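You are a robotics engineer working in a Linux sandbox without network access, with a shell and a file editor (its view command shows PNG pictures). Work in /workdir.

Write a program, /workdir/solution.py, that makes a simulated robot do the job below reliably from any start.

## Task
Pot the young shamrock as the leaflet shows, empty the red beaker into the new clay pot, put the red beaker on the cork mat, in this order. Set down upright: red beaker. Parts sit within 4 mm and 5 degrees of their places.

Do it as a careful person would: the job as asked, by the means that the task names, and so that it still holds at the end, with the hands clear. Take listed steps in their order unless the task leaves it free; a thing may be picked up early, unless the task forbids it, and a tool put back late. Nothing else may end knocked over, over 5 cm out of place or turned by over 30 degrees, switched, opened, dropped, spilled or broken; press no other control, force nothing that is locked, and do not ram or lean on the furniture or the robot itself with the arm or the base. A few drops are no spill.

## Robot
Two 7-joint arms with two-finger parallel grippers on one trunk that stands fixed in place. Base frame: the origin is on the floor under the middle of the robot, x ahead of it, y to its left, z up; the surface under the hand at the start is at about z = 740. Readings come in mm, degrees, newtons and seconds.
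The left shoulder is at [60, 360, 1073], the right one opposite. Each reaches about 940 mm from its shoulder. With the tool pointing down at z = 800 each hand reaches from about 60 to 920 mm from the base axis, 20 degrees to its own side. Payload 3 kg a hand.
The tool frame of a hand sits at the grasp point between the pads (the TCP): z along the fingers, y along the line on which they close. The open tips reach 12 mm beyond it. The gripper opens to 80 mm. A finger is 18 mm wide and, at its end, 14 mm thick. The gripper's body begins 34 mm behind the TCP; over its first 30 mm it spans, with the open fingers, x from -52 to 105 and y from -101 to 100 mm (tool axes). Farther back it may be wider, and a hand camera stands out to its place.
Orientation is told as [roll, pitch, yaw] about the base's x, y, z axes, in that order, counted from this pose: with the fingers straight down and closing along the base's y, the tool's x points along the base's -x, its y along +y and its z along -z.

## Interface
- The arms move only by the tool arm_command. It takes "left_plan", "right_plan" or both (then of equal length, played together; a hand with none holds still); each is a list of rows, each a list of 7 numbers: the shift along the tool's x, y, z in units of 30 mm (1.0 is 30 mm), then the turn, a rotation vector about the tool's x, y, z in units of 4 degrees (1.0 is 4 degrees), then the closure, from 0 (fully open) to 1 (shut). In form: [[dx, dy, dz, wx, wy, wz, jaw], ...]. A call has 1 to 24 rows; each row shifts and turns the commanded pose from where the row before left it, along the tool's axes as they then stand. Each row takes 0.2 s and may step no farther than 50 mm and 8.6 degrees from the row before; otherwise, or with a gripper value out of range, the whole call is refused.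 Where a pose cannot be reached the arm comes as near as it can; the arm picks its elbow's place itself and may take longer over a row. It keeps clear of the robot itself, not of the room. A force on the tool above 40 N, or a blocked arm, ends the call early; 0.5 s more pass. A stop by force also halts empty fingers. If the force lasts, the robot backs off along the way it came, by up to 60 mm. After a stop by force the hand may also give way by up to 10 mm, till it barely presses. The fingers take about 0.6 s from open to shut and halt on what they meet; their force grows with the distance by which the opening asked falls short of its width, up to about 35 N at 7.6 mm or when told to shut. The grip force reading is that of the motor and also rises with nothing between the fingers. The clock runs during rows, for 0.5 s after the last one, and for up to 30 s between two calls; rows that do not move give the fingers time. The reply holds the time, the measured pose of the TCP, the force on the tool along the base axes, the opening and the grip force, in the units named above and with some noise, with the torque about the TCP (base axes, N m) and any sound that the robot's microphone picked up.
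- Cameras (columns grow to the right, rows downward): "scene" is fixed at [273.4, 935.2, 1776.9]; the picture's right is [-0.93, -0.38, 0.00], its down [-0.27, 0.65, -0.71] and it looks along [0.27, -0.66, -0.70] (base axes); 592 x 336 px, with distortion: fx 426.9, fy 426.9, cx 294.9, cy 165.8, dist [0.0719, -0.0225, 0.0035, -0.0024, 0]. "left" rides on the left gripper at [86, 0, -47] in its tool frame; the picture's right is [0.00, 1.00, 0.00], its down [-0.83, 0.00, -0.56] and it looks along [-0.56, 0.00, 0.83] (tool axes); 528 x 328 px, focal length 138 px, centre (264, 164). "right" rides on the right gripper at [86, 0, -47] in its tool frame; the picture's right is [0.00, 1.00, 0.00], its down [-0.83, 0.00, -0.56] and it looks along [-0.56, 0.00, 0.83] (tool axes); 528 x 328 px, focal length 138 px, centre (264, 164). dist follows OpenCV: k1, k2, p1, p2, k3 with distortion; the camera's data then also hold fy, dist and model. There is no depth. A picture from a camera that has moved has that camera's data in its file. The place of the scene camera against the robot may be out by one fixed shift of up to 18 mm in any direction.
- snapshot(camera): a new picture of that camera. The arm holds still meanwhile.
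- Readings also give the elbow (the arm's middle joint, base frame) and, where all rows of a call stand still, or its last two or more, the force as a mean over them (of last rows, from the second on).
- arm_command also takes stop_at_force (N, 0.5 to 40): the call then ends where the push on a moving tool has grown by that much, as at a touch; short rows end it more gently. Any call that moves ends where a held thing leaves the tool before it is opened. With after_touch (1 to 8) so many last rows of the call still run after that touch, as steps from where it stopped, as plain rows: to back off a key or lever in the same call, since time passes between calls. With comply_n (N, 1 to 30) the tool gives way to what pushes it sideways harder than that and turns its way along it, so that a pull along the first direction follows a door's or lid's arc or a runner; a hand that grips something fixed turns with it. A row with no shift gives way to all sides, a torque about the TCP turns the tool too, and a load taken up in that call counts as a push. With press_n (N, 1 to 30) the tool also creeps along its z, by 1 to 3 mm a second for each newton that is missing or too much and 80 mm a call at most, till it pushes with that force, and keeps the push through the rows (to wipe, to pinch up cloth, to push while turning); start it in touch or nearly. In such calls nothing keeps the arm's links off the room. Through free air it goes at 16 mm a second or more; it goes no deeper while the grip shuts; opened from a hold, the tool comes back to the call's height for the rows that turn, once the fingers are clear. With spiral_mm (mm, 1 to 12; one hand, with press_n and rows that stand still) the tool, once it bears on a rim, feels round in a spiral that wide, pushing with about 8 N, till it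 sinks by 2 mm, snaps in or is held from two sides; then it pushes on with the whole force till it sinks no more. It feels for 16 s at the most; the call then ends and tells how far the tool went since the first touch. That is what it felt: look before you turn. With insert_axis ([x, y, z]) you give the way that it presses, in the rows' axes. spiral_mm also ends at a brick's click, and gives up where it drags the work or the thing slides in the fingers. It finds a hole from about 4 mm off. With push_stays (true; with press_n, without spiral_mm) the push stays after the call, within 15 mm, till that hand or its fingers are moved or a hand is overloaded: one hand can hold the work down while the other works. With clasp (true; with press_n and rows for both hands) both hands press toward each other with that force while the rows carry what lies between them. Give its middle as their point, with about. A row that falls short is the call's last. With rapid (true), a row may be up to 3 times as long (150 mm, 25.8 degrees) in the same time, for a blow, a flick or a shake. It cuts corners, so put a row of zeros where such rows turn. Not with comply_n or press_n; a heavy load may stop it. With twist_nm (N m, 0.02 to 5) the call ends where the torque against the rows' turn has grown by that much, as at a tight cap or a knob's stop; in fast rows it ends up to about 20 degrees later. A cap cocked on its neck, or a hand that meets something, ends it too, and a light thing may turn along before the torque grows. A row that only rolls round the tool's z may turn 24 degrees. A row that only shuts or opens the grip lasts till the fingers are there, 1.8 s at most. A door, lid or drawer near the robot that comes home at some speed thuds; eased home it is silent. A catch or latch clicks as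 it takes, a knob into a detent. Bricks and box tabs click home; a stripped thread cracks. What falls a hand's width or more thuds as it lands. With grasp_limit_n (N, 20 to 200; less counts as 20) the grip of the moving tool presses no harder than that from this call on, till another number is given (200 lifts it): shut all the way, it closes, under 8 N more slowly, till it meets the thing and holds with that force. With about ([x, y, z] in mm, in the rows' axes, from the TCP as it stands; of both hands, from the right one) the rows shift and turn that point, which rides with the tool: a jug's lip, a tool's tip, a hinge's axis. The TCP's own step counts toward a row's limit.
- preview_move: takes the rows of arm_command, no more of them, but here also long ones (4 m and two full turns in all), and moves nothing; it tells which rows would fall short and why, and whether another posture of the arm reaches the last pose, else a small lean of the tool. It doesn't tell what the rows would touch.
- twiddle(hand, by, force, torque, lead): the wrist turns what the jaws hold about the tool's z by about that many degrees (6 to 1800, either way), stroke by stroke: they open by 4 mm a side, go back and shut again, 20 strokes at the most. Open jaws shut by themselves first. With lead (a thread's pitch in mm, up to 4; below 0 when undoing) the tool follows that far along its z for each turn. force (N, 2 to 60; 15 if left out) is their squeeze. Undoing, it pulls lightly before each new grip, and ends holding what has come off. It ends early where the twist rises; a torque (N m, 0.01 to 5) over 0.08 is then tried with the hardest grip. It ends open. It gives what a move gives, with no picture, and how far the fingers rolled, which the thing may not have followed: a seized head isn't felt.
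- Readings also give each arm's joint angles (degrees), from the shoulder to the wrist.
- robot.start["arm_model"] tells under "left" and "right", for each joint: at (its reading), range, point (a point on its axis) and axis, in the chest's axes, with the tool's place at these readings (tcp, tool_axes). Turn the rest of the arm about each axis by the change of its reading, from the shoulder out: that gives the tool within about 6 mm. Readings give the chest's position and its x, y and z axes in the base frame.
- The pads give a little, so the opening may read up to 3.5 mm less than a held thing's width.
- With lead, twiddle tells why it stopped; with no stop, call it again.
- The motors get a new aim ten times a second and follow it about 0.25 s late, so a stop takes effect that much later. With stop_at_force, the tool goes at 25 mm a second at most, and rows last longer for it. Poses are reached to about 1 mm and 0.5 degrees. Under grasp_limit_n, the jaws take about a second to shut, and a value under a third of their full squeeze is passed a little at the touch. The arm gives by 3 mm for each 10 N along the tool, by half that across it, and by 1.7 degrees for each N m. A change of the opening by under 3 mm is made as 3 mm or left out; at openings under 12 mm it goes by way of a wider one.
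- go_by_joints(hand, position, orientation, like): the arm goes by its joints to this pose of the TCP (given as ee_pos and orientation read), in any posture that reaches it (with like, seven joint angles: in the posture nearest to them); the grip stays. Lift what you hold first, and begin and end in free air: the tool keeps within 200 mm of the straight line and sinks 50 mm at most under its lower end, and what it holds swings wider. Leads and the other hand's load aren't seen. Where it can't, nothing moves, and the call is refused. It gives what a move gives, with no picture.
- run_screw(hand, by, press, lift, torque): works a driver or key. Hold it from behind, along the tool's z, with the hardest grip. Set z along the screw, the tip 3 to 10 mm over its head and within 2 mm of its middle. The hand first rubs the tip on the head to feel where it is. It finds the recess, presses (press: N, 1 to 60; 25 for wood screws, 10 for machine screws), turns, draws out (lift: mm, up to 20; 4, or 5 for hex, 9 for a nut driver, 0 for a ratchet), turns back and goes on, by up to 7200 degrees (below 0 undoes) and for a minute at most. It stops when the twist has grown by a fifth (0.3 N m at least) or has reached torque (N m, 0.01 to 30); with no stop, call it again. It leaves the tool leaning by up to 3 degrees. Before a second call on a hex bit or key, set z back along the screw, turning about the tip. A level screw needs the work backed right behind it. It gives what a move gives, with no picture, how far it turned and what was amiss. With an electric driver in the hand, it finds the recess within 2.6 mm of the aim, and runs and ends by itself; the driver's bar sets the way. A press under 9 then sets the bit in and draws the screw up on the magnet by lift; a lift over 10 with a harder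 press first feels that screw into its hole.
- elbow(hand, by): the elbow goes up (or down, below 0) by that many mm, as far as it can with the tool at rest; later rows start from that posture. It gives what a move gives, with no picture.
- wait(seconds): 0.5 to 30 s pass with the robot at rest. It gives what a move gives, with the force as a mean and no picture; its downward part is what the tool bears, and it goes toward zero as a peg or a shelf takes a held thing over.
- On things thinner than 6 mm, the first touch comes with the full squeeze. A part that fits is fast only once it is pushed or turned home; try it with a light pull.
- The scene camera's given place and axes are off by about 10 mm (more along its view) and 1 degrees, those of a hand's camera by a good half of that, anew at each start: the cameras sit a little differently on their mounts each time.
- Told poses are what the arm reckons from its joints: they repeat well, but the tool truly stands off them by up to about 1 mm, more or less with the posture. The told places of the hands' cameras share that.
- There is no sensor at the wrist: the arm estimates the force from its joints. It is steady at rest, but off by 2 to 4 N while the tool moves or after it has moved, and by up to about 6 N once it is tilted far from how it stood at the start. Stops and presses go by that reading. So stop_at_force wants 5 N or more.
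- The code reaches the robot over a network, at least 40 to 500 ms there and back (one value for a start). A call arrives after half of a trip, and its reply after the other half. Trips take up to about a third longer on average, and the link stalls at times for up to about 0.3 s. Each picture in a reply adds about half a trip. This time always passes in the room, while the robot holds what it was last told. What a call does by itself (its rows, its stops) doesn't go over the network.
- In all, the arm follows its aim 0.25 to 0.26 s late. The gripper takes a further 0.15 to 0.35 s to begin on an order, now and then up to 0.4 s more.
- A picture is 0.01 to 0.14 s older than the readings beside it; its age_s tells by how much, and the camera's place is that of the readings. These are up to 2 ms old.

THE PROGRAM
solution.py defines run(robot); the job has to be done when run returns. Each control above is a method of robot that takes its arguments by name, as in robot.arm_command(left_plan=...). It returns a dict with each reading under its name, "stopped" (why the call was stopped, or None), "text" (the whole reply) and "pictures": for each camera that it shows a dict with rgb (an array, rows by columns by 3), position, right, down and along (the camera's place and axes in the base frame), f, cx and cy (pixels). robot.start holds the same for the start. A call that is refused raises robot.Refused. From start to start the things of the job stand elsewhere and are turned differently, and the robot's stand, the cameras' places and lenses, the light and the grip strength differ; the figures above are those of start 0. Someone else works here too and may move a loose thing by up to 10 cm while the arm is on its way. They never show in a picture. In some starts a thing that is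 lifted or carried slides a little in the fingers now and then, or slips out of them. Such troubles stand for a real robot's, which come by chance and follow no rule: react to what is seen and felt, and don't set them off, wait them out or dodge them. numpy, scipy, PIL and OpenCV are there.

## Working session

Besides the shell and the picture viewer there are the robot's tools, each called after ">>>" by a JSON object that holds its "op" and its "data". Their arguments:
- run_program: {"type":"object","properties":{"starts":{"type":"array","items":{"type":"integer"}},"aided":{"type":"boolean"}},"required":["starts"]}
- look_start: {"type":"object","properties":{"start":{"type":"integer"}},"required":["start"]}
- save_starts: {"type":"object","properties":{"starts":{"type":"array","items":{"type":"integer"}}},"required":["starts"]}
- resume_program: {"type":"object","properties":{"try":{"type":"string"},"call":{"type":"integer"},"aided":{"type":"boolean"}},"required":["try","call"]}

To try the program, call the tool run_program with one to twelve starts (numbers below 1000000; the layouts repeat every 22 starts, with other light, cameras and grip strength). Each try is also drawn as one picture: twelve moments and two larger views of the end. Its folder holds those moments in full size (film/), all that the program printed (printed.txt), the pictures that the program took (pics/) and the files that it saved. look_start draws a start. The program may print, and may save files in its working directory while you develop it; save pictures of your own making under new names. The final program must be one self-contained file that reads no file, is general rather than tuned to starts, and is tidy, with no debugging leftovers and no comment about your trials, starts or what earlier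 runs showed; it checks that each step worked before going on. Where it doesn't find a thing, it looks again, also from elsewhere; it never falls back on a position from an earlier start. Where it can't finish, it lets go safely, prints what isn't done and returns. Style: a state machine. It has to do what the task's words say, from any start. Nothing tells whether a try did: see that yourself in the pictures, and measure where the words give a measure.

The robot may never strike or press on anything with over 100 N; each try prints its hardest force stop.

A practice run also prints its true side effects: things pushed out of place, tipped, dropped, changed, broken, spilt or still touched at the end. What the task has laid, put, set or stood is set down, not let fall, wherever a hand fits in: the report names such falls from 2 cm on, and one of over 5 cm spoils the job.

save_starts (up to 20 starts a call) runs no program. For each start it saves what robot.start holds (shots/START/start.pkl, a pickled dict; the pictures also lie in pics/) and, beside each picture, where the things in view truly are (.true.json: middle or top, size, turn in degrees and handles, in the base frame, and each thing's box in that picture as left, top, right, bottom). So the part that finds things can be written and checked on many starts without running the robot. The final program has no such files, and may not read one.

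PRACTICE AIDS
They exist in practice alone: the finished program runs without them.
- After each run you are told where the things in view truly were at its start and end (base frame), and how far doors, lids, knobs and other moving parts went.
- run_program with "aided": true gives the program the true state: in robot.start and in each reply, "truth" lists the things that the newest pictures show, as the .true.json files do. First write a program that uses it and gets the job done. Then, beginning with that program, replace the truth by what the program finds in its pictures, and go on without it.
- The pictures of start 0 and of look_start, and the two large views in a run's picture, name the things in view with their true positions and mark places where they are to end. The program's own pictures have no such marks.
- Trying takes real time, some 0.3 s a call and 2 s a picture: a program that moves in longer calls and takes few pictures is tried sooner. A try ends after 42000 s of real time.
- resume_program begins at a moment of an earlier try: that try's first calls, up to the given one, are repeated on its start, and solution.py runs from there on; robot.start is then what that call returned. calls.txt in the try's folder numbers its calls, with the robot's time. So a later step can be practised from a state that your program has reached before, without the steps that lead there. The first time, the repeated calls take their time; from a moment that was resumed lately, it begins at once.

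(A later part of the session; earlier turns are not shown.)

```bash
cd /workdir && cat src/30_eyes.py
```

```text
# ------------------------------------------------------------------------------------------------------ vision

# Spans of hue, saturation and brightness, all from logarithms of the colour against that of the table top.
ANY = (-999.0, 999.0)
COLOURS = {
    "stand": ((20, 42), (0.17, 0.45), (-2.2, -0.35)),
    "wood": ((10, 55), (0.07, 0.6), ANY),
    "saucer": ((174, 200), (0.17, 9.0), ANY),
    "glaze": ((150, 215), (0.06, 9.0), ANY),
    "pot": ((21, 37), (0.38, 9.0), ANY),
    "lit clay": ((15, 42), (0.22, 9.0), (-0.45, 9.0)),
    "drainage disc": ((28, 80), (0.027, 0.13), (-1.3, 9.0)),
    "pale": (ANY, (-1.0, 0.25), (-1.3, 9.0)),
    "coir disc": ((39, 52), (0.42, 0.85), ANY),
    "shamrock": (ANY, (-1.0, 0.25), (-9.0, -0.7)),
    "black": (ANY, ANY, (-9.0, -2.2)),
    "leaves": ((108, 150), (0.2, 9.0), ANY),
    "label": ((71, 92), (0.45, 9.0), ANY),
    "block": ((38, 57), (0.18, 0.46), (-2.0, -0.38)),
    "beaker": ((0, 19), (0.36, 9.0), ANY),
    "mat": ((50, 63), (0.29, 0.5), (-0.8, 0.3)),
    "leaflet": (ANY, (-1.0, 0.3), (-0.3, 9.0)),
}

# What tells the inside of an outline from the outside, where that is not just the thing's colour against white.
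TONES = {"stand": {"wood": 1}, "saucer": {"glaze": 1}, "pot": {"pot": 1, "lit clay": 1, "leaflet": -0.5},
         "drainage disc": {"drainage disc": 0.5, "pale": 0.5},
         "shamrock": {"shamrock": 1, "black": 1, "leaves": 1, "leaflet": -0.5}}

# How each thing is searched for: the colour and height of slices through it, and the turns to try.
SEARCHES = {
    "saucer": ([("saucer", 25)], [0]),
    "pot": ([("pot", 10), ("pot", 45), ("pot", 84)], [0]),
    "beaker": ([("beaker", 10), ("beaker", 70), ("beaker", 135)], [0]),
    "stand": ([("stand", 20)], range(0, 180, 5)),
    "mat": ([("mat", 5)], range(0, 90, 5)),
    "shamrock": ([("shamrock", 8), ("leaves", 80), ("leaves", 100)], [0]),
    "label": ([("label", 22), ("label", 40)], range(-180, 0, 8)),
    "leaflet": ([("leaflet", 130), ("leaflet", 180), ("leaflet", 230)], range(-114, -65, 3)),
    "coir disc": ([("coir disc", 12)], [0]),
    "block": ([("block", 21)], range(0, 180, 8)),
}
TABLE_REGION = ((500.0, 1130.0), (-660.0, 660.0))
LEAFLET_REGION = ((840.0, 1200.0), (-660.0, 660.0))

# How far a fit may shift and turn a pose along and about its own axes.
RESTING = (20.0, 20.0, 0.0, 0.0, 0.0, 10.0)
NUDGED = (3.0, 3.0, 0.0, 0.0, 0.0, 1.0)
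TUMBLED = (20.0, 20.0, 20.0, 20.0, 20.0, 0.0)
MOUNTED = (4.0, 4.0, 8.0, 0.6, 0.6, 0.6)

# How many pixels from an outline its edges are looked for, round by round.
NEAR = (6, 4, 2, 1.5)
FAR = (14, 9, *NEAR)
WIDE = (32, 22, *FAR)

# The radius of the shamrock's leaves as seen from straight above, all the way round from its x axis.
FOLIAGE = (43.1, 43.4, 46.0, 49.2, 44.6, 36.5, 39.9, 44.7, 44.6, 46.8, 49.2, 47.0, 42.3, 37.9, 41.2, 41.6, 42.9, 44.0,
           46.4, 43.3, 39.9, 41.7, 42.3, 43.6, 46.8, 47.5, 44.5, 37.7, 38.1, 42.9, 42.4, 43.5, 45.0, 48.4, 40.5, 40.4)

# Heights above the shamrock's foot: of its lowest leaf, of its widest part, and of the camera that looks down on it.
LOWEST_LEAF, FOLIAGE_HEIGHT, FOLIAGE_EYE = 38.0, 80.0, 240.0

# The holes in the drainage disc, and the height at which the beaker's brim shows from just above it.
HOLES = np.vstack([ring(0, 0, 1), ring(16, 0, 6)])
BRIM = 140.4

# A measured pose, the share of what was looked at that bears it out, and how many points of it were in sight.
Fit = namedtuple("Fit", "pose support count")
SURE, GONE, FEW = 0.55, 0.3, 40

# How near to a camera an edge is still of use, and the weight of a fit's first guess against the edges.
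NEAREST, PRIOR = 30.0, 10.0


class Camera:
    """What has been learnt about a hand camera: its true seat on the mount, and the colour it gives the table."""

    def __init__(self):
        self.mount, self.white = np.eye(4), None


class View:
    """One picture of a hand camera."""

    def __init__(self, picture, camera, tool, opening, load=None):
        self.rgb, self.camera, self.tool, self.opening = picture["rgb"].astype(np.float32), camera, tool, opening
        self.load = load or World()
        self.told = frame(apply(tool, LENS[None])[0], np.column_stack([picture[k] for k in ("right", "down", "along")]))
        self.focal, self.centre = picture["f"], np.array([picture["cx"], picture["cy"]]) - 0.5
        self.maps = {}

    @property
    def eye(self):
        return place_of(self.told @ self.camera.mount)

    def project(self, points, mount=None):
        """The pixels of points; those behind the camera land far outside of the picture."""
        pose = self.told @ (self.camera.mount if mount is None else mount)
        local = (points - place_of(pose)) @ pose[:3, :3]
        return np.clip(local[..., :2] / np.maximum(local[..., 2:], 1e-3) * self.focal + self.centre, -2e4, 2e4)

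    def likeness(self, colour, softness=1.0):
        """How much each pixel looks like a colour, from 0 to 1."""
        if (colour, softness) not in self.maps:
            rgb = cv2.GaussianBlur(self.rgb, (0, 0), 0.6) / self.camera.white
            red, green, blue = np.moveaxis(np.log(rgb + 0.02), -1, 0)
            hue = (np.degrees(np.arctan2(green - blue, red - green)) + 90) % 360 - 90
            features = hue, np.hypot(green - blue, red - green), np.log(rgb.mean(axis=-1) + 0.02)
            result = np.ones_like(hue)
            for feature, (low, high), soft in zip(features, COLOURS[colour], (5.0, 0.008 + 0.12 * features[1], 0.2)):
                result *= np.clip(0.5 + np.minimum(feature - low, high - feature) / (soft * softness), 0.0, 1.0)
            self.maps[colour, softness] = result.astype(np.float32)
        return self.maps[colour, softness]

    def unhidden(self, margin, subject=None):
        """1 where the own gripper, grown by a margin, and its load, unless that is the subject, hide nothing."""
        mask = np.ones(self.rgb.shape[:2], np.float32)
        solids = [apply(self.tool, corners(np.array(box) + (-margin, margin)))
                  for box in fingers(self.opening) + [((-20, 20), (-100, 100), (-40, -34))]]
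        solids += [apply(pose, SHAPES[name].skin) for name, pose in self.load.without(subject).items()]
        for solid in solids:
            cv2.fillConvexPoly(mask, cv2.convexHull(np.rint(self.project(solid)).astype(np.int32)), 0.0)
        return mask

    @staticmethod
    def sample(image, pixels):
        return map_coordinates(image, [pixels[..., 1], pixels[..., 0]], order=1)

    def in_sight(self, points, world):
        """Whether no thing stands between each point and the camera."""
        lengths = np.minimum(np.arange(3.0, 300.0, 3.0), np.linalg.norm(self.eye - points, axis=1)[:, None])
        rays = points[:, None] + unit(self.eye - points)[:, None] * lengths[..., None]
        return world.distance(rays, 2.0, table=False).min(axis=1, initial=2.0) > 0.5

    def shown(self, points, world):
        """The pixels of those points that nothing hides."""
        pixels = self.project(points)
        return pixels[(self.sample(self.unhidden(2), pixels) > 0.99) & self.in_sight(points, world)]

    def outline(self, name, pose, world):
        """Points of a thing on its outline, as far as nothing hides them, with their pixels and outward normals."""
        unhidden = cv2.erode(self.unhidden(1.5, name), np.ones((3, 3)), borderValue=0)
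        parts, polygons = [(np.zeros((0, 3)), np.zeros((0, 2)))], []
        for hull in SHAPES[name].hulls:
            hull = hull[apply(inverse(self.told) @ pose, hull)[:, 2] > NEAREST / 3]
            if len(hull) < 4:
                continue
            pixels = self.project(apply(pose, hull)).astype(np.float32)
            loop = cv2.convexHull(pixels, returnPoints=False)[:, 0]
            loop = np.append(loop, loop[0])
            shares = np.linspace(0, 1, 32, endpoint=False)[:, None, None]
            points = (hull[loop[:-1]] * (1 - shares) + hull[loop[1:]] * shares).swapaxes(0, 1).reshape(-1, 3)
            steps = np.repeat(np.diff(pixels[loop], axis=0), len(shares), axis=0)
            track = self.project(apply(pose, points)).clip(0, unhidden.shape[::-1])
            walked = np.concatenate([[0.0], np.cumsum(np.linalg.norm(np.diff(track, axis=0), axis=1) + 1e-6)])
            marks = np.arange(0.5, walked[-1], max(1.5, walked[-1] / 250))
            points = np.column_stack([np.interp(marks, walked, axis) for axis in points.T])
            parts.append((points, unit(steps[np.searchsorted(walked, marks) - 1][:, ::-1] * (1, -1))))
            polygons.append(pixels[loop])
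        points, normals = (np.vstack(column) for column in zip(*parts))
        placed = apply(pose, points)
        pixels = self.project(placed)
        free = np.minimum(*(self.sample(unhidden, pixels + side * normals) for side in (3, -3))) > 0.99
        free &= apply(inverse(self.told), placed)[:, 2] > NEAREST
        free &= (points[:, 2] < LOWEST_LEAF) | (name != "shamrock")
        for polygon in polygons if len(polygons) > 1 else []:
            free &= np.array([cv2.pointPolygonTest(polygon, tuple(p), False) < 0 for p in pixels + normals], bool)
        free[free] = self.in_sight(placed[free], world.without(name))
        return points[free], pixels[free], normals[free]

    def edges(self, colour, pixels, normals, reach):
        """How far along each normal the colour ends, and where such an edge was found."""
        steps = np.arange(-reach - 3, reach + 3.01, 0.25)
        line = pixels[:, None] + steps[:, None] * normals[:, None]
        rgb = np.stack([self.sample(self.rgb[..., c], line) for c in range(3)], axis=-1)
        rgb = 3 * rgb - 2 * self.camera.white * np.mean(rgb / self.camera.white, axis=-1, keepdims=True)
        tones = TONES.get(colour, {colour: 1, "leaflet": -0.5})
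        inner = np.minimum(1.0, sum(share * self.likeness(tone, 6) for tone, share in tones.items()))
        like = np.cumsum(self.sample(inner, line), axis=1)
        contrast = np.linalg.norm(rgb[:, 15:-9] - rgb[:, 9:-15], axis=-1)
        ending = (like[:, 9:-15] - like[:, :-24] - like[:, 24:] + like[:, 15:-9]) / 9
        peak = np.zeros(contrast.shape, bool)
        peak[:, 1:-1] = (contrast[:, 1:-1] >= contrast[:, :-2]) & (contrast[:, 1:-1] >= contrast[:, 2:])
        score = peak * (contrast > 4) * (ending > 0.05) * ending * contrast
        score *= 1 - 0.4 * (steps[12:-12] / reach) ** 2
        best = score.argmax(axis=1).clip(1, score.shape[1] - 2)
        before, top, after = (np.take_along_axis(contrast, best[:, None] + k, axis=1)[:, 0] for k in (-1, 0, 1))
        fraction = np.clip(0.5 * (before - after) / np.minimum(before - 2 * top + after, -1e-6), -1, 1)
        return steps[best + 12] + 0.25 * fraction, score.max(axis=1, initial=0.0) > 0


def grid_of(region, cell):
    return np.stack(np.meshgrid(*(np.arange(low, high, cell) for low, high in region), indexing="ij"), axis=-1)


def raised(grid, z):
    return np.concatenate([grid, np.full(grid.shape[:-1] + (1,), float(z))], axis=-1)


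def learn_white(views):
    """The table top is the commonest pale colour at the table's height."""
    points = raised(grid_of(((540, 900), (-500, 500)), 8), TABLE).reshape(-1, 3)
    samples = []
    for view in views:
        pixels = view.project(points)
        pixels = pixels[view.sample(view.unhidden(12), pixels) > 0.99]
        samples.append(np.column_stack([view.sample(view.rgb[..., c], pixels) for c in range(3)]))
    samples = np.vstack(samples)
    white = np.median(samples, axis=0)
    for _ in range(3):
        white = np.median(samples[np.ptp(np.log((samples + 2) / white), axis=1) < 0.08], axis=0)
    return white


def search(name, views, world, region=TABLE_REGION, base=TABLE, margin=2.0):
    """The free place where slices through a thing best match its colours in the views, and how well they do."""
    slices, yaws = SEARCHES[name]
    shape, cell = SHAPES[name], 8.0 if name == "leaflet" else 3.0
    grid = grid_of(region, cell)
    half = int(shape.radius / cell) + 8
    local = grid_of([(-half * cell, (half + 0.5) * cell)] * 2, cell)
    scores = np.zeros((len(yaws),) + grid.shape[:2], np.float32)
    for colour, height in slices:
        points = raised(grid, base + height)
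        total, weight = np.zeros(grid.shape[:2], np.float32), np.zeros(grid.shape[:2], np.float32)
        for view in views:
            pixels = view.project(points).astype(np.float32)
            trust = cv2.remap(view.unhidden(margin), pixels, None, cv2.INTER_LINEAR)
            trust *= (300 / np.linalg.norm(points - view.eye, axis=-1)) ** 2
            total += trust * cv2.remap(view.likeness(colour), pixels, None, cv2.INTER_LINEAR)
            weight += trust
        plan = total / (weight + 0.05)
        for score, yaw in zip(scores, yaws):
            section = raised(local, height) @ turning(UP * yaw)
            solid = shape.distance(section) < cell * 0.6
            inside = cv2.fillConvexPoly(np.zeros(solid.shape, np.uint8), cv2.convexHull(
                cv2.findNonZero(solid.astype(np.uint8))), 1)
            gap = cv2.distanceTransform(1 - inside, cv2.DIST_L2, 3)
            around = (gap > 1.5) & (gap < 5)
            if name == "leaflet":
                # Only the ends of a board tell it from what lies before and behind it.
                around &= np.abs(section[..., 0]) > 215
                inside[np.abs(section[..., 0]) < 165] = 0
            kernel = inside / inside.sum() - 0.7 * around / around.sum()
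            score += cv2.filter2D(plan, -1, kernel.astype(np.float32), borderType=cv2.BORDER_CONSTANT) / len(slices)
    scores[:, world.without(name, "mat", "block").distance(raised(grid, base + 10), 30.0, table=False) < 8] = 0
    turn, row, column = np.unravel_index(scores.argmax(), scores.shape)
    return upright(*grid[row, column], base, yaws[turn]), float(scores.max())


def fit(views, world, freedom, reaches=NEAR, cameras=(), about=None):
    """Fit the outlines of some things, and the mounts of some cameras, to the edges in the views.

    The freedom of each thing is told along and about its own axes, or those of the frame given as about.
    """
    starts = {**{name: world[name] for name in freedom}, **{camera: camera.mount for camera in cameras}}
    spreads = {**freedom, **dict.fromkeys(cameras, MOUNTED)}
    unknowns = [(key, axis) for key in starts for axis in np.flatnonzero(spreads[key])]
    values = np.zeros(len(unknowns))

    def pose_at(key, values):
        change = np.zeros(6)
        for (owner, axis), value in zip(unknowns, values):
            if owner == key:
                change[axis] = value * spreads[key][axis]
        pivot = starts[key] if about is None else about
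        return pivot @ frame(change[:3], turning(change[3:])) @ inverse(pivot) @ starts[key]

    def misses(group, values):
        view, name, points, targets, normals = group
        mount = pose_at(view.camera, values) if view.camera in cameras else None
        return np.sum((view.project(apply(pose_at(name, values), points), mount) - targets) * normals, axis=1)

    for reach in reaches:
        groups, counts = [], dict.fromkeys(freedom, 0)
        for view, name in product(views, freedom):
            points, pixels, normals = view.outline(name, pose_at(name, values), world)
            # From very near, a millimetre is more than a pixel and counts as the unit of error.
            zoom = np.maximum(1.0, view.focal / np.linalg.norm(apply(pose_at(name, values), points) - view.eye, axis=1))
            offsets, found = view.edges(name, pixels, normals, reach * (np.median(zoom) if len(zoom) else 1.0))
            counts[name] += len(points)
            targets = pixels + offsets[:, None] * normals
            groups.append((view, name, points[found], targets[found], (normals / zoom[:, None])[found]))
        errors = np.concatenate([misses(group, values) for group in groups])
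        slopes = np.column_stack([np.concatenate([
            (misses(group, values + 0.01 * nudge) - misses(group, values)) / 0.01
            if key in (group[1], group[0].camera) else np.zeros(len(group[2])) for group in groups])
            for (key, _), nudge in zip(unknowns, np.eye(len(unknowns)))])
        step = np.zeros(len(unknowns))
        for scale in reach * np.array([1.0, 0.5, 0.3, 0.2, 0.2]):
            weighted = slopes.T / (1 + ((errors + slopes @ step) / scale) ** 2)
            step = -np.linalg.solve(weighted @ slopes + PRIOR * np.eye(len(step)), weighted @ errors + PRIOR * values)
        values += step
        for camera in cameras:
            camera.mount = pose_at(camera, values)
    close = dict.fromkeys(freedom, 0)
    for group in groups:
        close[group[1]] += int(np.sum(np.abs(misses(group, values)) < 0.9))
    return {name: Fit(pose_at(name, values), close[name] / max(counts[name], 1), counts[name]) for name in freedom}


def darkness(views, world, points):
    """How dark some points look in red, against the table, in the views that show them; 0 if none does."""
    levels = np.concatenate([view.sample(view.rgb[..., 0], view.shown(points, world)) / view.camera.white[0]
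                             for view in views])
    return 1 - np.median(levels) if len(levels) else 0.0


def fit_holes(views, region, ground):
    """The drainage disc's pose in a region of a plane, from its seven holes: its colour is too like the table's."""
    grid, patch = grid_of(region, 1.0), raised(grid_of([(-19, 20)] * 2, 1.0), 0)
    fits = []
    for view in views:
        pixels = view.project(apply(ground, raised(grid, SHAPES["drainage disc"].height))).astype(np.float32)
        plan = np.log(cv2.remap(view.rgb[..., 1], pixels, None, cv2.INTER_LINEAR) + 5)
        spread = np.sqrt(np.abs(cv2.blur(plan ** 2, (39, 39)) - cv2.blur(plan, (39, 39)) ** 2) + 1e-4)
        for yaw in range(0, 60, 6):
            holes = np.exp(-np.sum((patch[..., None, :] - apply(upright(yaw=yaw), HOLES)) ** 2, axis=-1) / 7).sum(-1)
            match = cv2.filter2D(plan, -1, (holes.mean() - holes) / (holes.std() * holes.size)) / spread
            place = np.average(grid.reshape(-1, 2), axis=0, weights=np.exp(40 * (match - match.max())).ravel())
            fits.append(Fit(ground @ upright(*place), float(match.max()), match.size))
    return max(fits, key=lambda each: each.support)


def fit_fallen(name, views, world, place):
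    """The pose of a round thing that stands level near a place on the table, leans on something or lies on its side."""
    def fitted(pose, freedom, reaches):
        result = fit(views, world.moved(name, pose), {name: freedom}, reaches)[name]
        possible = world.distance(apply(result.pose, SHAPES[name].skin)).min() > -5
        return result._replace(support=result.support * (possible and result.count >= FEW))

    starts = [world.settled(name, frame(place + UP * height)) for height in (0, 60)]
    for tilt, azimuth in product((20, 65), range(0, 360, 30)):
        skin = SHAPES[name].skin @ turning(-tilt * heading(azimuth))
        starts.append(frame(place - (*skin[:, :2].mean(axis=0), skin[:, 2].min()), turning(tilt * heading(azimuth))))
    tumbled = max((fitted(pose, TUMBLED, FAR[:2] + FAR) for pose in starts), key=lambda each: each.support)
    level = fitted(world.settled(name, shifted(tumbled.pose, UP * 5)), RESTING, NEAR)
    return level if level.support > tumbled.support - 0.1 else tumbled


def fit_foliage(view, pose):
    """The shamrock's pose from the outline of its leaves in a view from above."""
    known = np.fft.rfft(FOLIAGE)[:len(FOLIAGE) // 2] * 2 / len(FOLIAGE)
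    circles = np.array([ring(radius, FOLIAGE_HEIGHT, 180) for radius in np.arange(28.25, 58.0, 0.5)])
    # This measure of green is blind to both the grey of the table and the red of the pot.
    green = view.rgb / view.camera.white @ (-0.31, 1.0, -0.69) * cv2.dilate(view.likeness("leaves"), np.ones((5, 5)))
    place = place_of(pose)
    usual = max(np.median(view.sample(green, view.project(circles[:16] + place))), 0.03)
    cover = green / np.maximum(cv2.dilate(green, np.ones((5, 5))), 0.4 * usual)
    for _ in range(6):
        covered = np.clip((view.sample(cover, view.project(circles + place)) - 0.3) / 0.4, 0.0, 1.0)
        outline = 28 + 0.5 * np.maximum.accumulate(covered[::-1]).sum(axis=0)
        seen = np.fft.rfft(outline)[:len(known)] * 2 / len(outline)
        matches = np.fft.irfft(np.concatenate([[0, 0], (seen * known.conj())[2:]]), 360) * 180
        yaw = matches.argmax()
        offset = seen[1] - known[1] * np.exp(-1j * np.radians(yaw))
        place = place + (offset.real, -offset.imag, 0.0)
    likeness = matches.max() / (np.linalg.norm(seen[2:]) * np.linalg.norm(known[2:]) + 1e-6)
    return Fit(upright(*place, yaw), likeness ** 2 * (abs(seen[0] - known[0]) < 10), len(outline))


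def fit_brim(view):
    """The held beaker's pose from how far up its far wall the red reaches: the lens is too near to see more."""
    pose, heights = view.load["beaker"], np.arange(115.0, 165.0, 0.25)
    away = bearing(view.tool[:3, 2] @ pose[:3, :3])
    wall = np.array([28.5 * heading(away + aside) for aside in range(-50, 51, 5)])[:, None] + heights[:, None] * UP
    red = view.sample(view.likeness("beaker"), view.project(apply(pose, wall)))
    # Glare and soil only ever make the wall seem lower, and a tipped beaker only slides toward its mouth.
    height = np.percentile(heights[np.cumsum(red - 0.5, axis=1).argmax(axis=1)], 75)
    slide = np.clip(height - BRIM, -9.0 * (pose[2, 2] > 0.5), 9.0)
    return Fit(pose @ frame(UP * slide * (abs(slide) > 1.5)), np.mean(red[:, :20] > 0.5), len(wall))


def surroundings(pose, span):
    return [(centre - span, centre + span) for centre in place_of(pose)[:2]]


def fit_leaves(view, world):
    """How much green there is where the shamrock's leaves are thought to be."""
    pose = world["shamrock"]
    heart = view.shown(apply(pose, np.vstack([ring(30, 90, 30), ring(20, 105, 30)])), world.without("shamrock"))
    green = cv2.dilate(view.likeness("leaves"), np.ones((5, 5)))
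    return Fit(pose, view.sample(green, heart).sum() / max(len(heart), 1), len(heart))


def measure(name, view, world, freedom=NUDGED, about=None):
    """The pose of a thing near the place where it is thought to be."""
    if name == "drainage disc" and name not in view.load:
        holes = view.shown(apply(world[name], ring(18, SHAPES[name].height, FEW + 4)), world.without(name))
        return fit_holes([view], [(-30, 30)] * 2, world[name])._replace(count=len(holes))
    # The camera's own height is a little uncertain, so a thing may seem to float; its size tells how far it is.
    floating, best = np.maximum(freedom, (0, 0, 3, 0, 0, 0)), None
    for reaches in [NEAR] if freedom is NUDGED else [NEAR, FAR, WIDE]:
        if not best or best.support < 0.8:
            result = fit([view], world, {name: floating}, reaches, about=about)[name]
            best = result if not best or result.support > best.support + 0.03 else best
    return best._replace(pose=shifted(best.pose, UP * (world[name] - best.pose)[2, 3] * (not freedom[2])))
```

```bash
cd /workdir && sed -n 222,318p src/50_job.py; cat src/10_shapes.py
```

```text
        self.todo, self.asides = list(STEPS[STEPS.index("pot"):]), None
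        self.tries = Counter(dump=self.tries["dump"] + 1)
        return self.carry if dumped else self.recover

    def pour(self):
        """Tip the beaker slowly, shaking it, with its lip between the leaves and the rim, and right it again.

        A tipped beaker may slide toward the leaves, so it goes by short moves and is measured after each.
        """
        def move(poses, **options):
            return self.arm.follow(poses @ inverse(self.held), **options) and self.weigh_up(self.look(self.arm))

        goal, first = self.delivery.goal, len(LEAD_IN)
        legs = goal[first + 1:HALF + 1 if self.todo[1] == "soil" else None].reshape(-1, LEG // 2, 4, 4)
        poured = (move(goal[:first], step=15, turn=4) and move(goal[first:first + 1], step=5, turn=1.5)
                  and all(move(leg, linger=3.4, shake=4.5) for leg in legs))
        if poured:
            self.robot.wait(seconds=1.0)
            self.todo.pop(0)
            self.pours.append(goal)
        reached = np.argmin([apart(self.arm.pose @ self.held, pose)[1] for pose in goal])
        # The way back needs only one pass along the rim. An empty beaker takes it higher up, clear of the heap.
        swept = STAGES[reached::-1, 3] < 1
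        back = goal[reached::-1][~swept | np.logical_and.accumulate(swept)]
        rise = 0 if self.todo[0] == "soil" else 40
        return self.carry if move(shifted(back, UP * rise), step=10, turn=3.5) and poured else self.recover

    def set_down(self):
        """Lower the thing until it rests, let go and draw back."""
        arm, name, goal = self.arm, self.name, self.delivery.goal[0]
        level = (self.seat() if self.asides is None else self.asides[0, 0])[2, 3]
        overshoot = 1.5 * (goal[2, 3] < level + 1 and name != "shamrock")
        tool = goal @ inverse(self.held)
        aim = self.feel_for_slot(tool) if name == "label" else tool
        if aim is not None:
            arm.follow([shifted(aim, UP * -overshoot)], step=5, stop_at_force=TOUCH)
        if not self.holding():
            return self.recover
        if (arm.pose - tool)[2, 3] > 4 and self.stumbles < 6:
            self.stumbles += 1
            arm.follow([shifted(arm.pose, UP * 20)], step=10)
            return self.carry
        self.world[name] = upright(*place_of(goal)[:2], level, yaw_of(goal))
        self.release()
        return self.check

    def check(self):
        """Measure where the thing has come to rest. The floor of the beaker shows red if the soil is out."""
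        bearers = [] if self.asides is not None else ["mat" if self.name == "beaker" else "stand"]
        views = self.examine(self.name, *bearers)
        if not views:
            self.doubted.add(self.name)
        elif self.todo == ["beaker"] and darkness(views, self.world, apply(self.world["beaker"], ring(12, 6))) > SOIL:
            if len(self.pours) < 3:
                self.todo.insert(0, "soil")
            else:
                self.flaws.append("soil: some seems to be left in the beaker")
        return self.locate

    def recover(self):
        """A move was cut short. With the thing still in hand, find another way; else draw back and look again."""
        if self.holding():
            self.stumbles += 1
            if self.stumbles < 6:
                return self.carry if self.stumbles < 3 else self.divert
        self.let_go()
        self.doubted.add(self.name)
        return self.locate

    def review(self):
        """Make sure that the pour has left the shamrock in its place; with soil round it, it cannot be moved again."""
        if not (self.examine("shamrock", "stand")
                and apart(self.world["shamrock"], self.world["stand"] @ SEATS["shamrock"])[0] < TOLERANCE):
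            self.flaws.append("shamrock: seems to be off its place after the pour")

    # What the states share: goals

    def seat(self):
        """The place of the thing of the present step; a part of the stack also keeps near to the one below it."""
        step = self.todo[0]
        if step not in SEATS:
            return shifted(self.world["mat"], UP * SHAPES["mat"].height)
        seat = shifted(self.world["stand"] @ SEATS[step], (-SHOVES.get(step, 0.0), 0, 0))
        below = seat if step in ("saucer", "label") else self.world[STEPS[STEPS.index(step) - 1]]
        return shifted(seat, place_of(below - seat) * (1, 1, 0) / 3)

    def stack(self):
        """The stand and the parts that it bears, from the bottom up."""
        return ["stand"] + [part for part, seat in SEATS.items()
                            if part in self.world and apart(self.world[part], self.world["stand"] @ seat)[0] < NEARLY]

    def workable(self):
        return workable(self.arms, self.world, self.world["stand"])

    def miss(self):
        """How far the thing of the present step is from its place."""
        step = self.todo[0]
# ------------------------------------------------------------------------------------------------------ things

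def ring(radius, z, count=64):
    angles = np.linspace(0, 2 * np.pi, count, endpoint=False)
    return np.column_stack([radius * np.cos(angles), radius * np.sin(angles), np.full(count, float(z))])


def corners(box):
    """The corners of a box that is given by its spans along x, y and z."""
    return np.array(list(product(*box)), float)


def lattice(box, spacing):
    """Points all over the faces of a box."""
    points = np.array(list(product(*(np.linspace(a, b, int(np.ceil(abs(b - a) / spacing)) + 1) for a, b in box))))
    return points[np.isclose(points[:, :, None], np.array(box)).any(axis=(1, 2))]


class Turned:
    """A round solid, given by its half section (radius, z); each hull lists the circles of a convex part of it."""
    SCALE, SIZE, FLOOR = 2, 400, 200

    def __init__(self, section, *hulls):
        section = np.array(section, float)
        solid = np.zeros((self.SIZE * self.SCALE,) * 2, np.uint8)
        cv2.fillPoly(solid, [np.rint((section + (0, self.FLOOR)) * self.SCALE).astype(np.int32)], 1)
        outside, inside = (cv2.distanceTransform(m, cv2.DIST_L2, cv2.DIST_MASK_PRECISE) for m in (1 - solid, solid))
        self.field = (outside - inside) / self.SCALE
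        self.hulls = [np.vstack([ring(*circle) for circle in hull]) for hull in hulls or [section]]
        self.skin = np.vstack([ring(r, z, int(r / 2) + 1) for r, z in section])
        self.radius, self.height = section.max(axis=0)

    def distance(self, points):
        cells = np.stack([points[..., 2] + self.FLOOR, np.hypot(points[..., 0], points[..., 1])]) * self.SCALE
        rows, columns = np.clip(np.rint(cells).astype(int), 0, len(self.field) - 1)
        return self.field[rows, columns]


class Boxes:
    """A solid made of boxes, which may all lean by one angle about x."""

    def __init__(self, *boxes, lean=0.0):
        self.boxes, self.axes = np.array(boxes, float), turning((lean, 0.0, 0.0))
        self.hulls = [lattice(box, 14) @ self.axes.T for box in boxes]
        self.skin = np.vstack(self.hulls)
        self.radius, self.height = np.hypot(*self.skin.T[:2]).max(), self.skin[:, 2].max()

    def distance(self, points):
        beyond = np.abs((points @ self.axes)[..., None, :] - self.boxes.mean(axis=2)) - np.ptp(self.boxes, axis=2) / 2
        return (np.linalg.norm(np.maximum(beyond, 0), axis=-1) + np.minimum(beyond.max(axis=-1), 0)).min(axis=-1)


class Stand(Boxes):
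    """A box with a round recess."""

    def distance(self, points):
        recess = np.maximum(np.linalg.norm((points - RECESS)[..., :2], axis=-1) - 67.5, 6 - points[..., 2])
        return np.maximum(super().distance(points), -recess)


SHAPES = {
    "stand": Stand(((-87.7, 87.7), (-103.7, 103.7), (0, 20.2))),
    "saucer": Turned([(0, 0), (64.2, 0), (71.55, 26.2), (65.8, 26.2), (54.7, 4.5), (0, 4.5)]),
    "pot": Turned([(0, 0), (47, 0), (56, 34), (66, 68.6), (69, 68.6), (70.7, 85.4), (64.5, 85.4), (42.2, 7), (0, 7)],
                  [(47, 0), (66, 68.6)], [(69, 68.6), (70.7, 85.4)]),
    "drainage disc": Turned([(0, 0), (27.7, 0), (27.7, 11), (0, 11)]),
    "coir disc": Turned([(0, 0), (27.7, 0), (27.7, 12), (0, 12)]),
    "shamrock": Turned([(0, 0), (22, 0), (27.5, 46), (48, 62), (48, 80), (42, 90), (29, 110), (16, 121), (0, 128)],
                       [(22.4, 0), (24.1, 5), (26.3, 18), (27.2, 32), (27.2, 40), (24.7, 46)]),
    "label": Boxes(((-27.7, 27.7), (-2, 2), (14, 43.4)), ((-7, 7), (-2, 2), (0, 14))),
    "block": Boxes(((-34, 34), (-25, 25), (0, 21))),
    "beaker": Turned([(0, 0), (25.8, 0), (26.7, 35), (27.6, 70), (28.5, 105), (29.4, 139.7), (27, 139.7), (23, 4),
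                      (0, 4)]),
    "mat": Boxes(((-54.8, 54.8), (-54.8, 54.8), (0, 5))),
    "leaflet": Boxes(((-210, 210), (0, 4), (0, 297)), lean=-27.0),
}

# The places of the parts in the stand's frame, and how far the label's foot is above that of its block.
SLOT = np.array([0.0, -87.5, 21.0])
RECESS = np.array([0.0, 16.0, 0.0])
SEATS = {name: frame(RECESS + UP * height) for name, height in
         {"saucer": 6.0, "pot": 11.5, "drainage disc": 19.0, "coir disc": 31.0, "shamrock": 44.0}.items()}
SEATS["label"] = frame(SLOT - UP * 14)
LABEL_RISE = 7.0

# The gripper in its tool frame: housing, connector, camera and the camera's stalk.
PALM = [((-20, 20), (-100, 100), (-60, -34)), ((-28, 28), (-102, 102), (-155, -60)),
        ((-52, -28), (-16, 16), (-80, -44)), ((72, 114), (-16, 16), (-82, -50)), ((28, 72), (-5, 5), (-98, -72))]
PALM_POINTS = np.vstack([lattice(box, 11 if box[2][1] > -55 else 22) for box in PALM])
LENS, GAZE = np.array([86.0, 0.0, -47.0]), np.array([-0.5633, 0.0, 0.8262])


def fingers(opening):
    """The boxes of both fingers in the tool frame."""
    sections = ((9, 14, (0, 12)), (10, 17, (-8, 0)), (10.5, 22, (-17, -8)), (10.5, 25, (-34, -17)))
    return [((-width, width), sorted((side * opening / 2, side * (opening / 2 + thickness))), span)
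            for side in (1, -1) for width, thickness, span in sections]


def gripper_points(opening):
    return np.vstack([PALM_POINTS] + [lattice(box, 9) for box in fingers(opening)])


class World(dict):
    """The poses of the things, by name."""

    def without(self, *names):
        return World({name: pose for name, pose in self.items() if name not in names})

    def moved(self, name, pose):
        return World({**self, name: pose})

    def distance(self, points, limit=60.0, table=True):
        """How far the points are from the nearest thing or the table, up to a limit."""
        flat = points.reshape(-1, 3)
        nearest = np.minimum(flat[:, 2] - TABLE, limit) if table else np.full(len(flat), limit)
        for name, pose in self.items():
            shape = SHAPES[name]
            offset, span = flat - place_of(pose), shape.radius + limit + shape.height * np.hypot(*pose[:2, 2])
            near = (offset[:, 0] ** 2 + offset[:, 1] ** 2 < span ** 2) & (offset[:, 2] < shape.height + span)
            nearest[near] = np.minimum(nearest[near], shape.distance(offset[near] @ pose[:3, :3]))
        return nearest.reshape(points.shape[:-1])

    def clearance(self, poses, points, limit=25.0, table=True):
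        """For each pose, the gap that is left round the points that ride with it."""
        return np.concatenate([self.distance(apply(poses[k:k + 200], points), limit, table).min(axis=1)
                               for k in range(0, len(poses), 200)])

    def settled(self, name, pose):
        """Where a thing comes to stand if it sinks straight down from a pose."""
        heights = np.append(np.arange(pose[2, 3] + 3, TABLE, -0.5), TABLE)
        sunk = np.array([upright(*place_of(pose)[:2], z, yaw_of(pose)) for z in heights])
        foot = SHAPES[name].skin[SHAPES[name].skin[:, 2] < 1] / 2
        blocked = self.without(name).clearance(sunk, foot, table=False) < 0
        return sunk[np.append(blocked[1:], True).argmax()]
```

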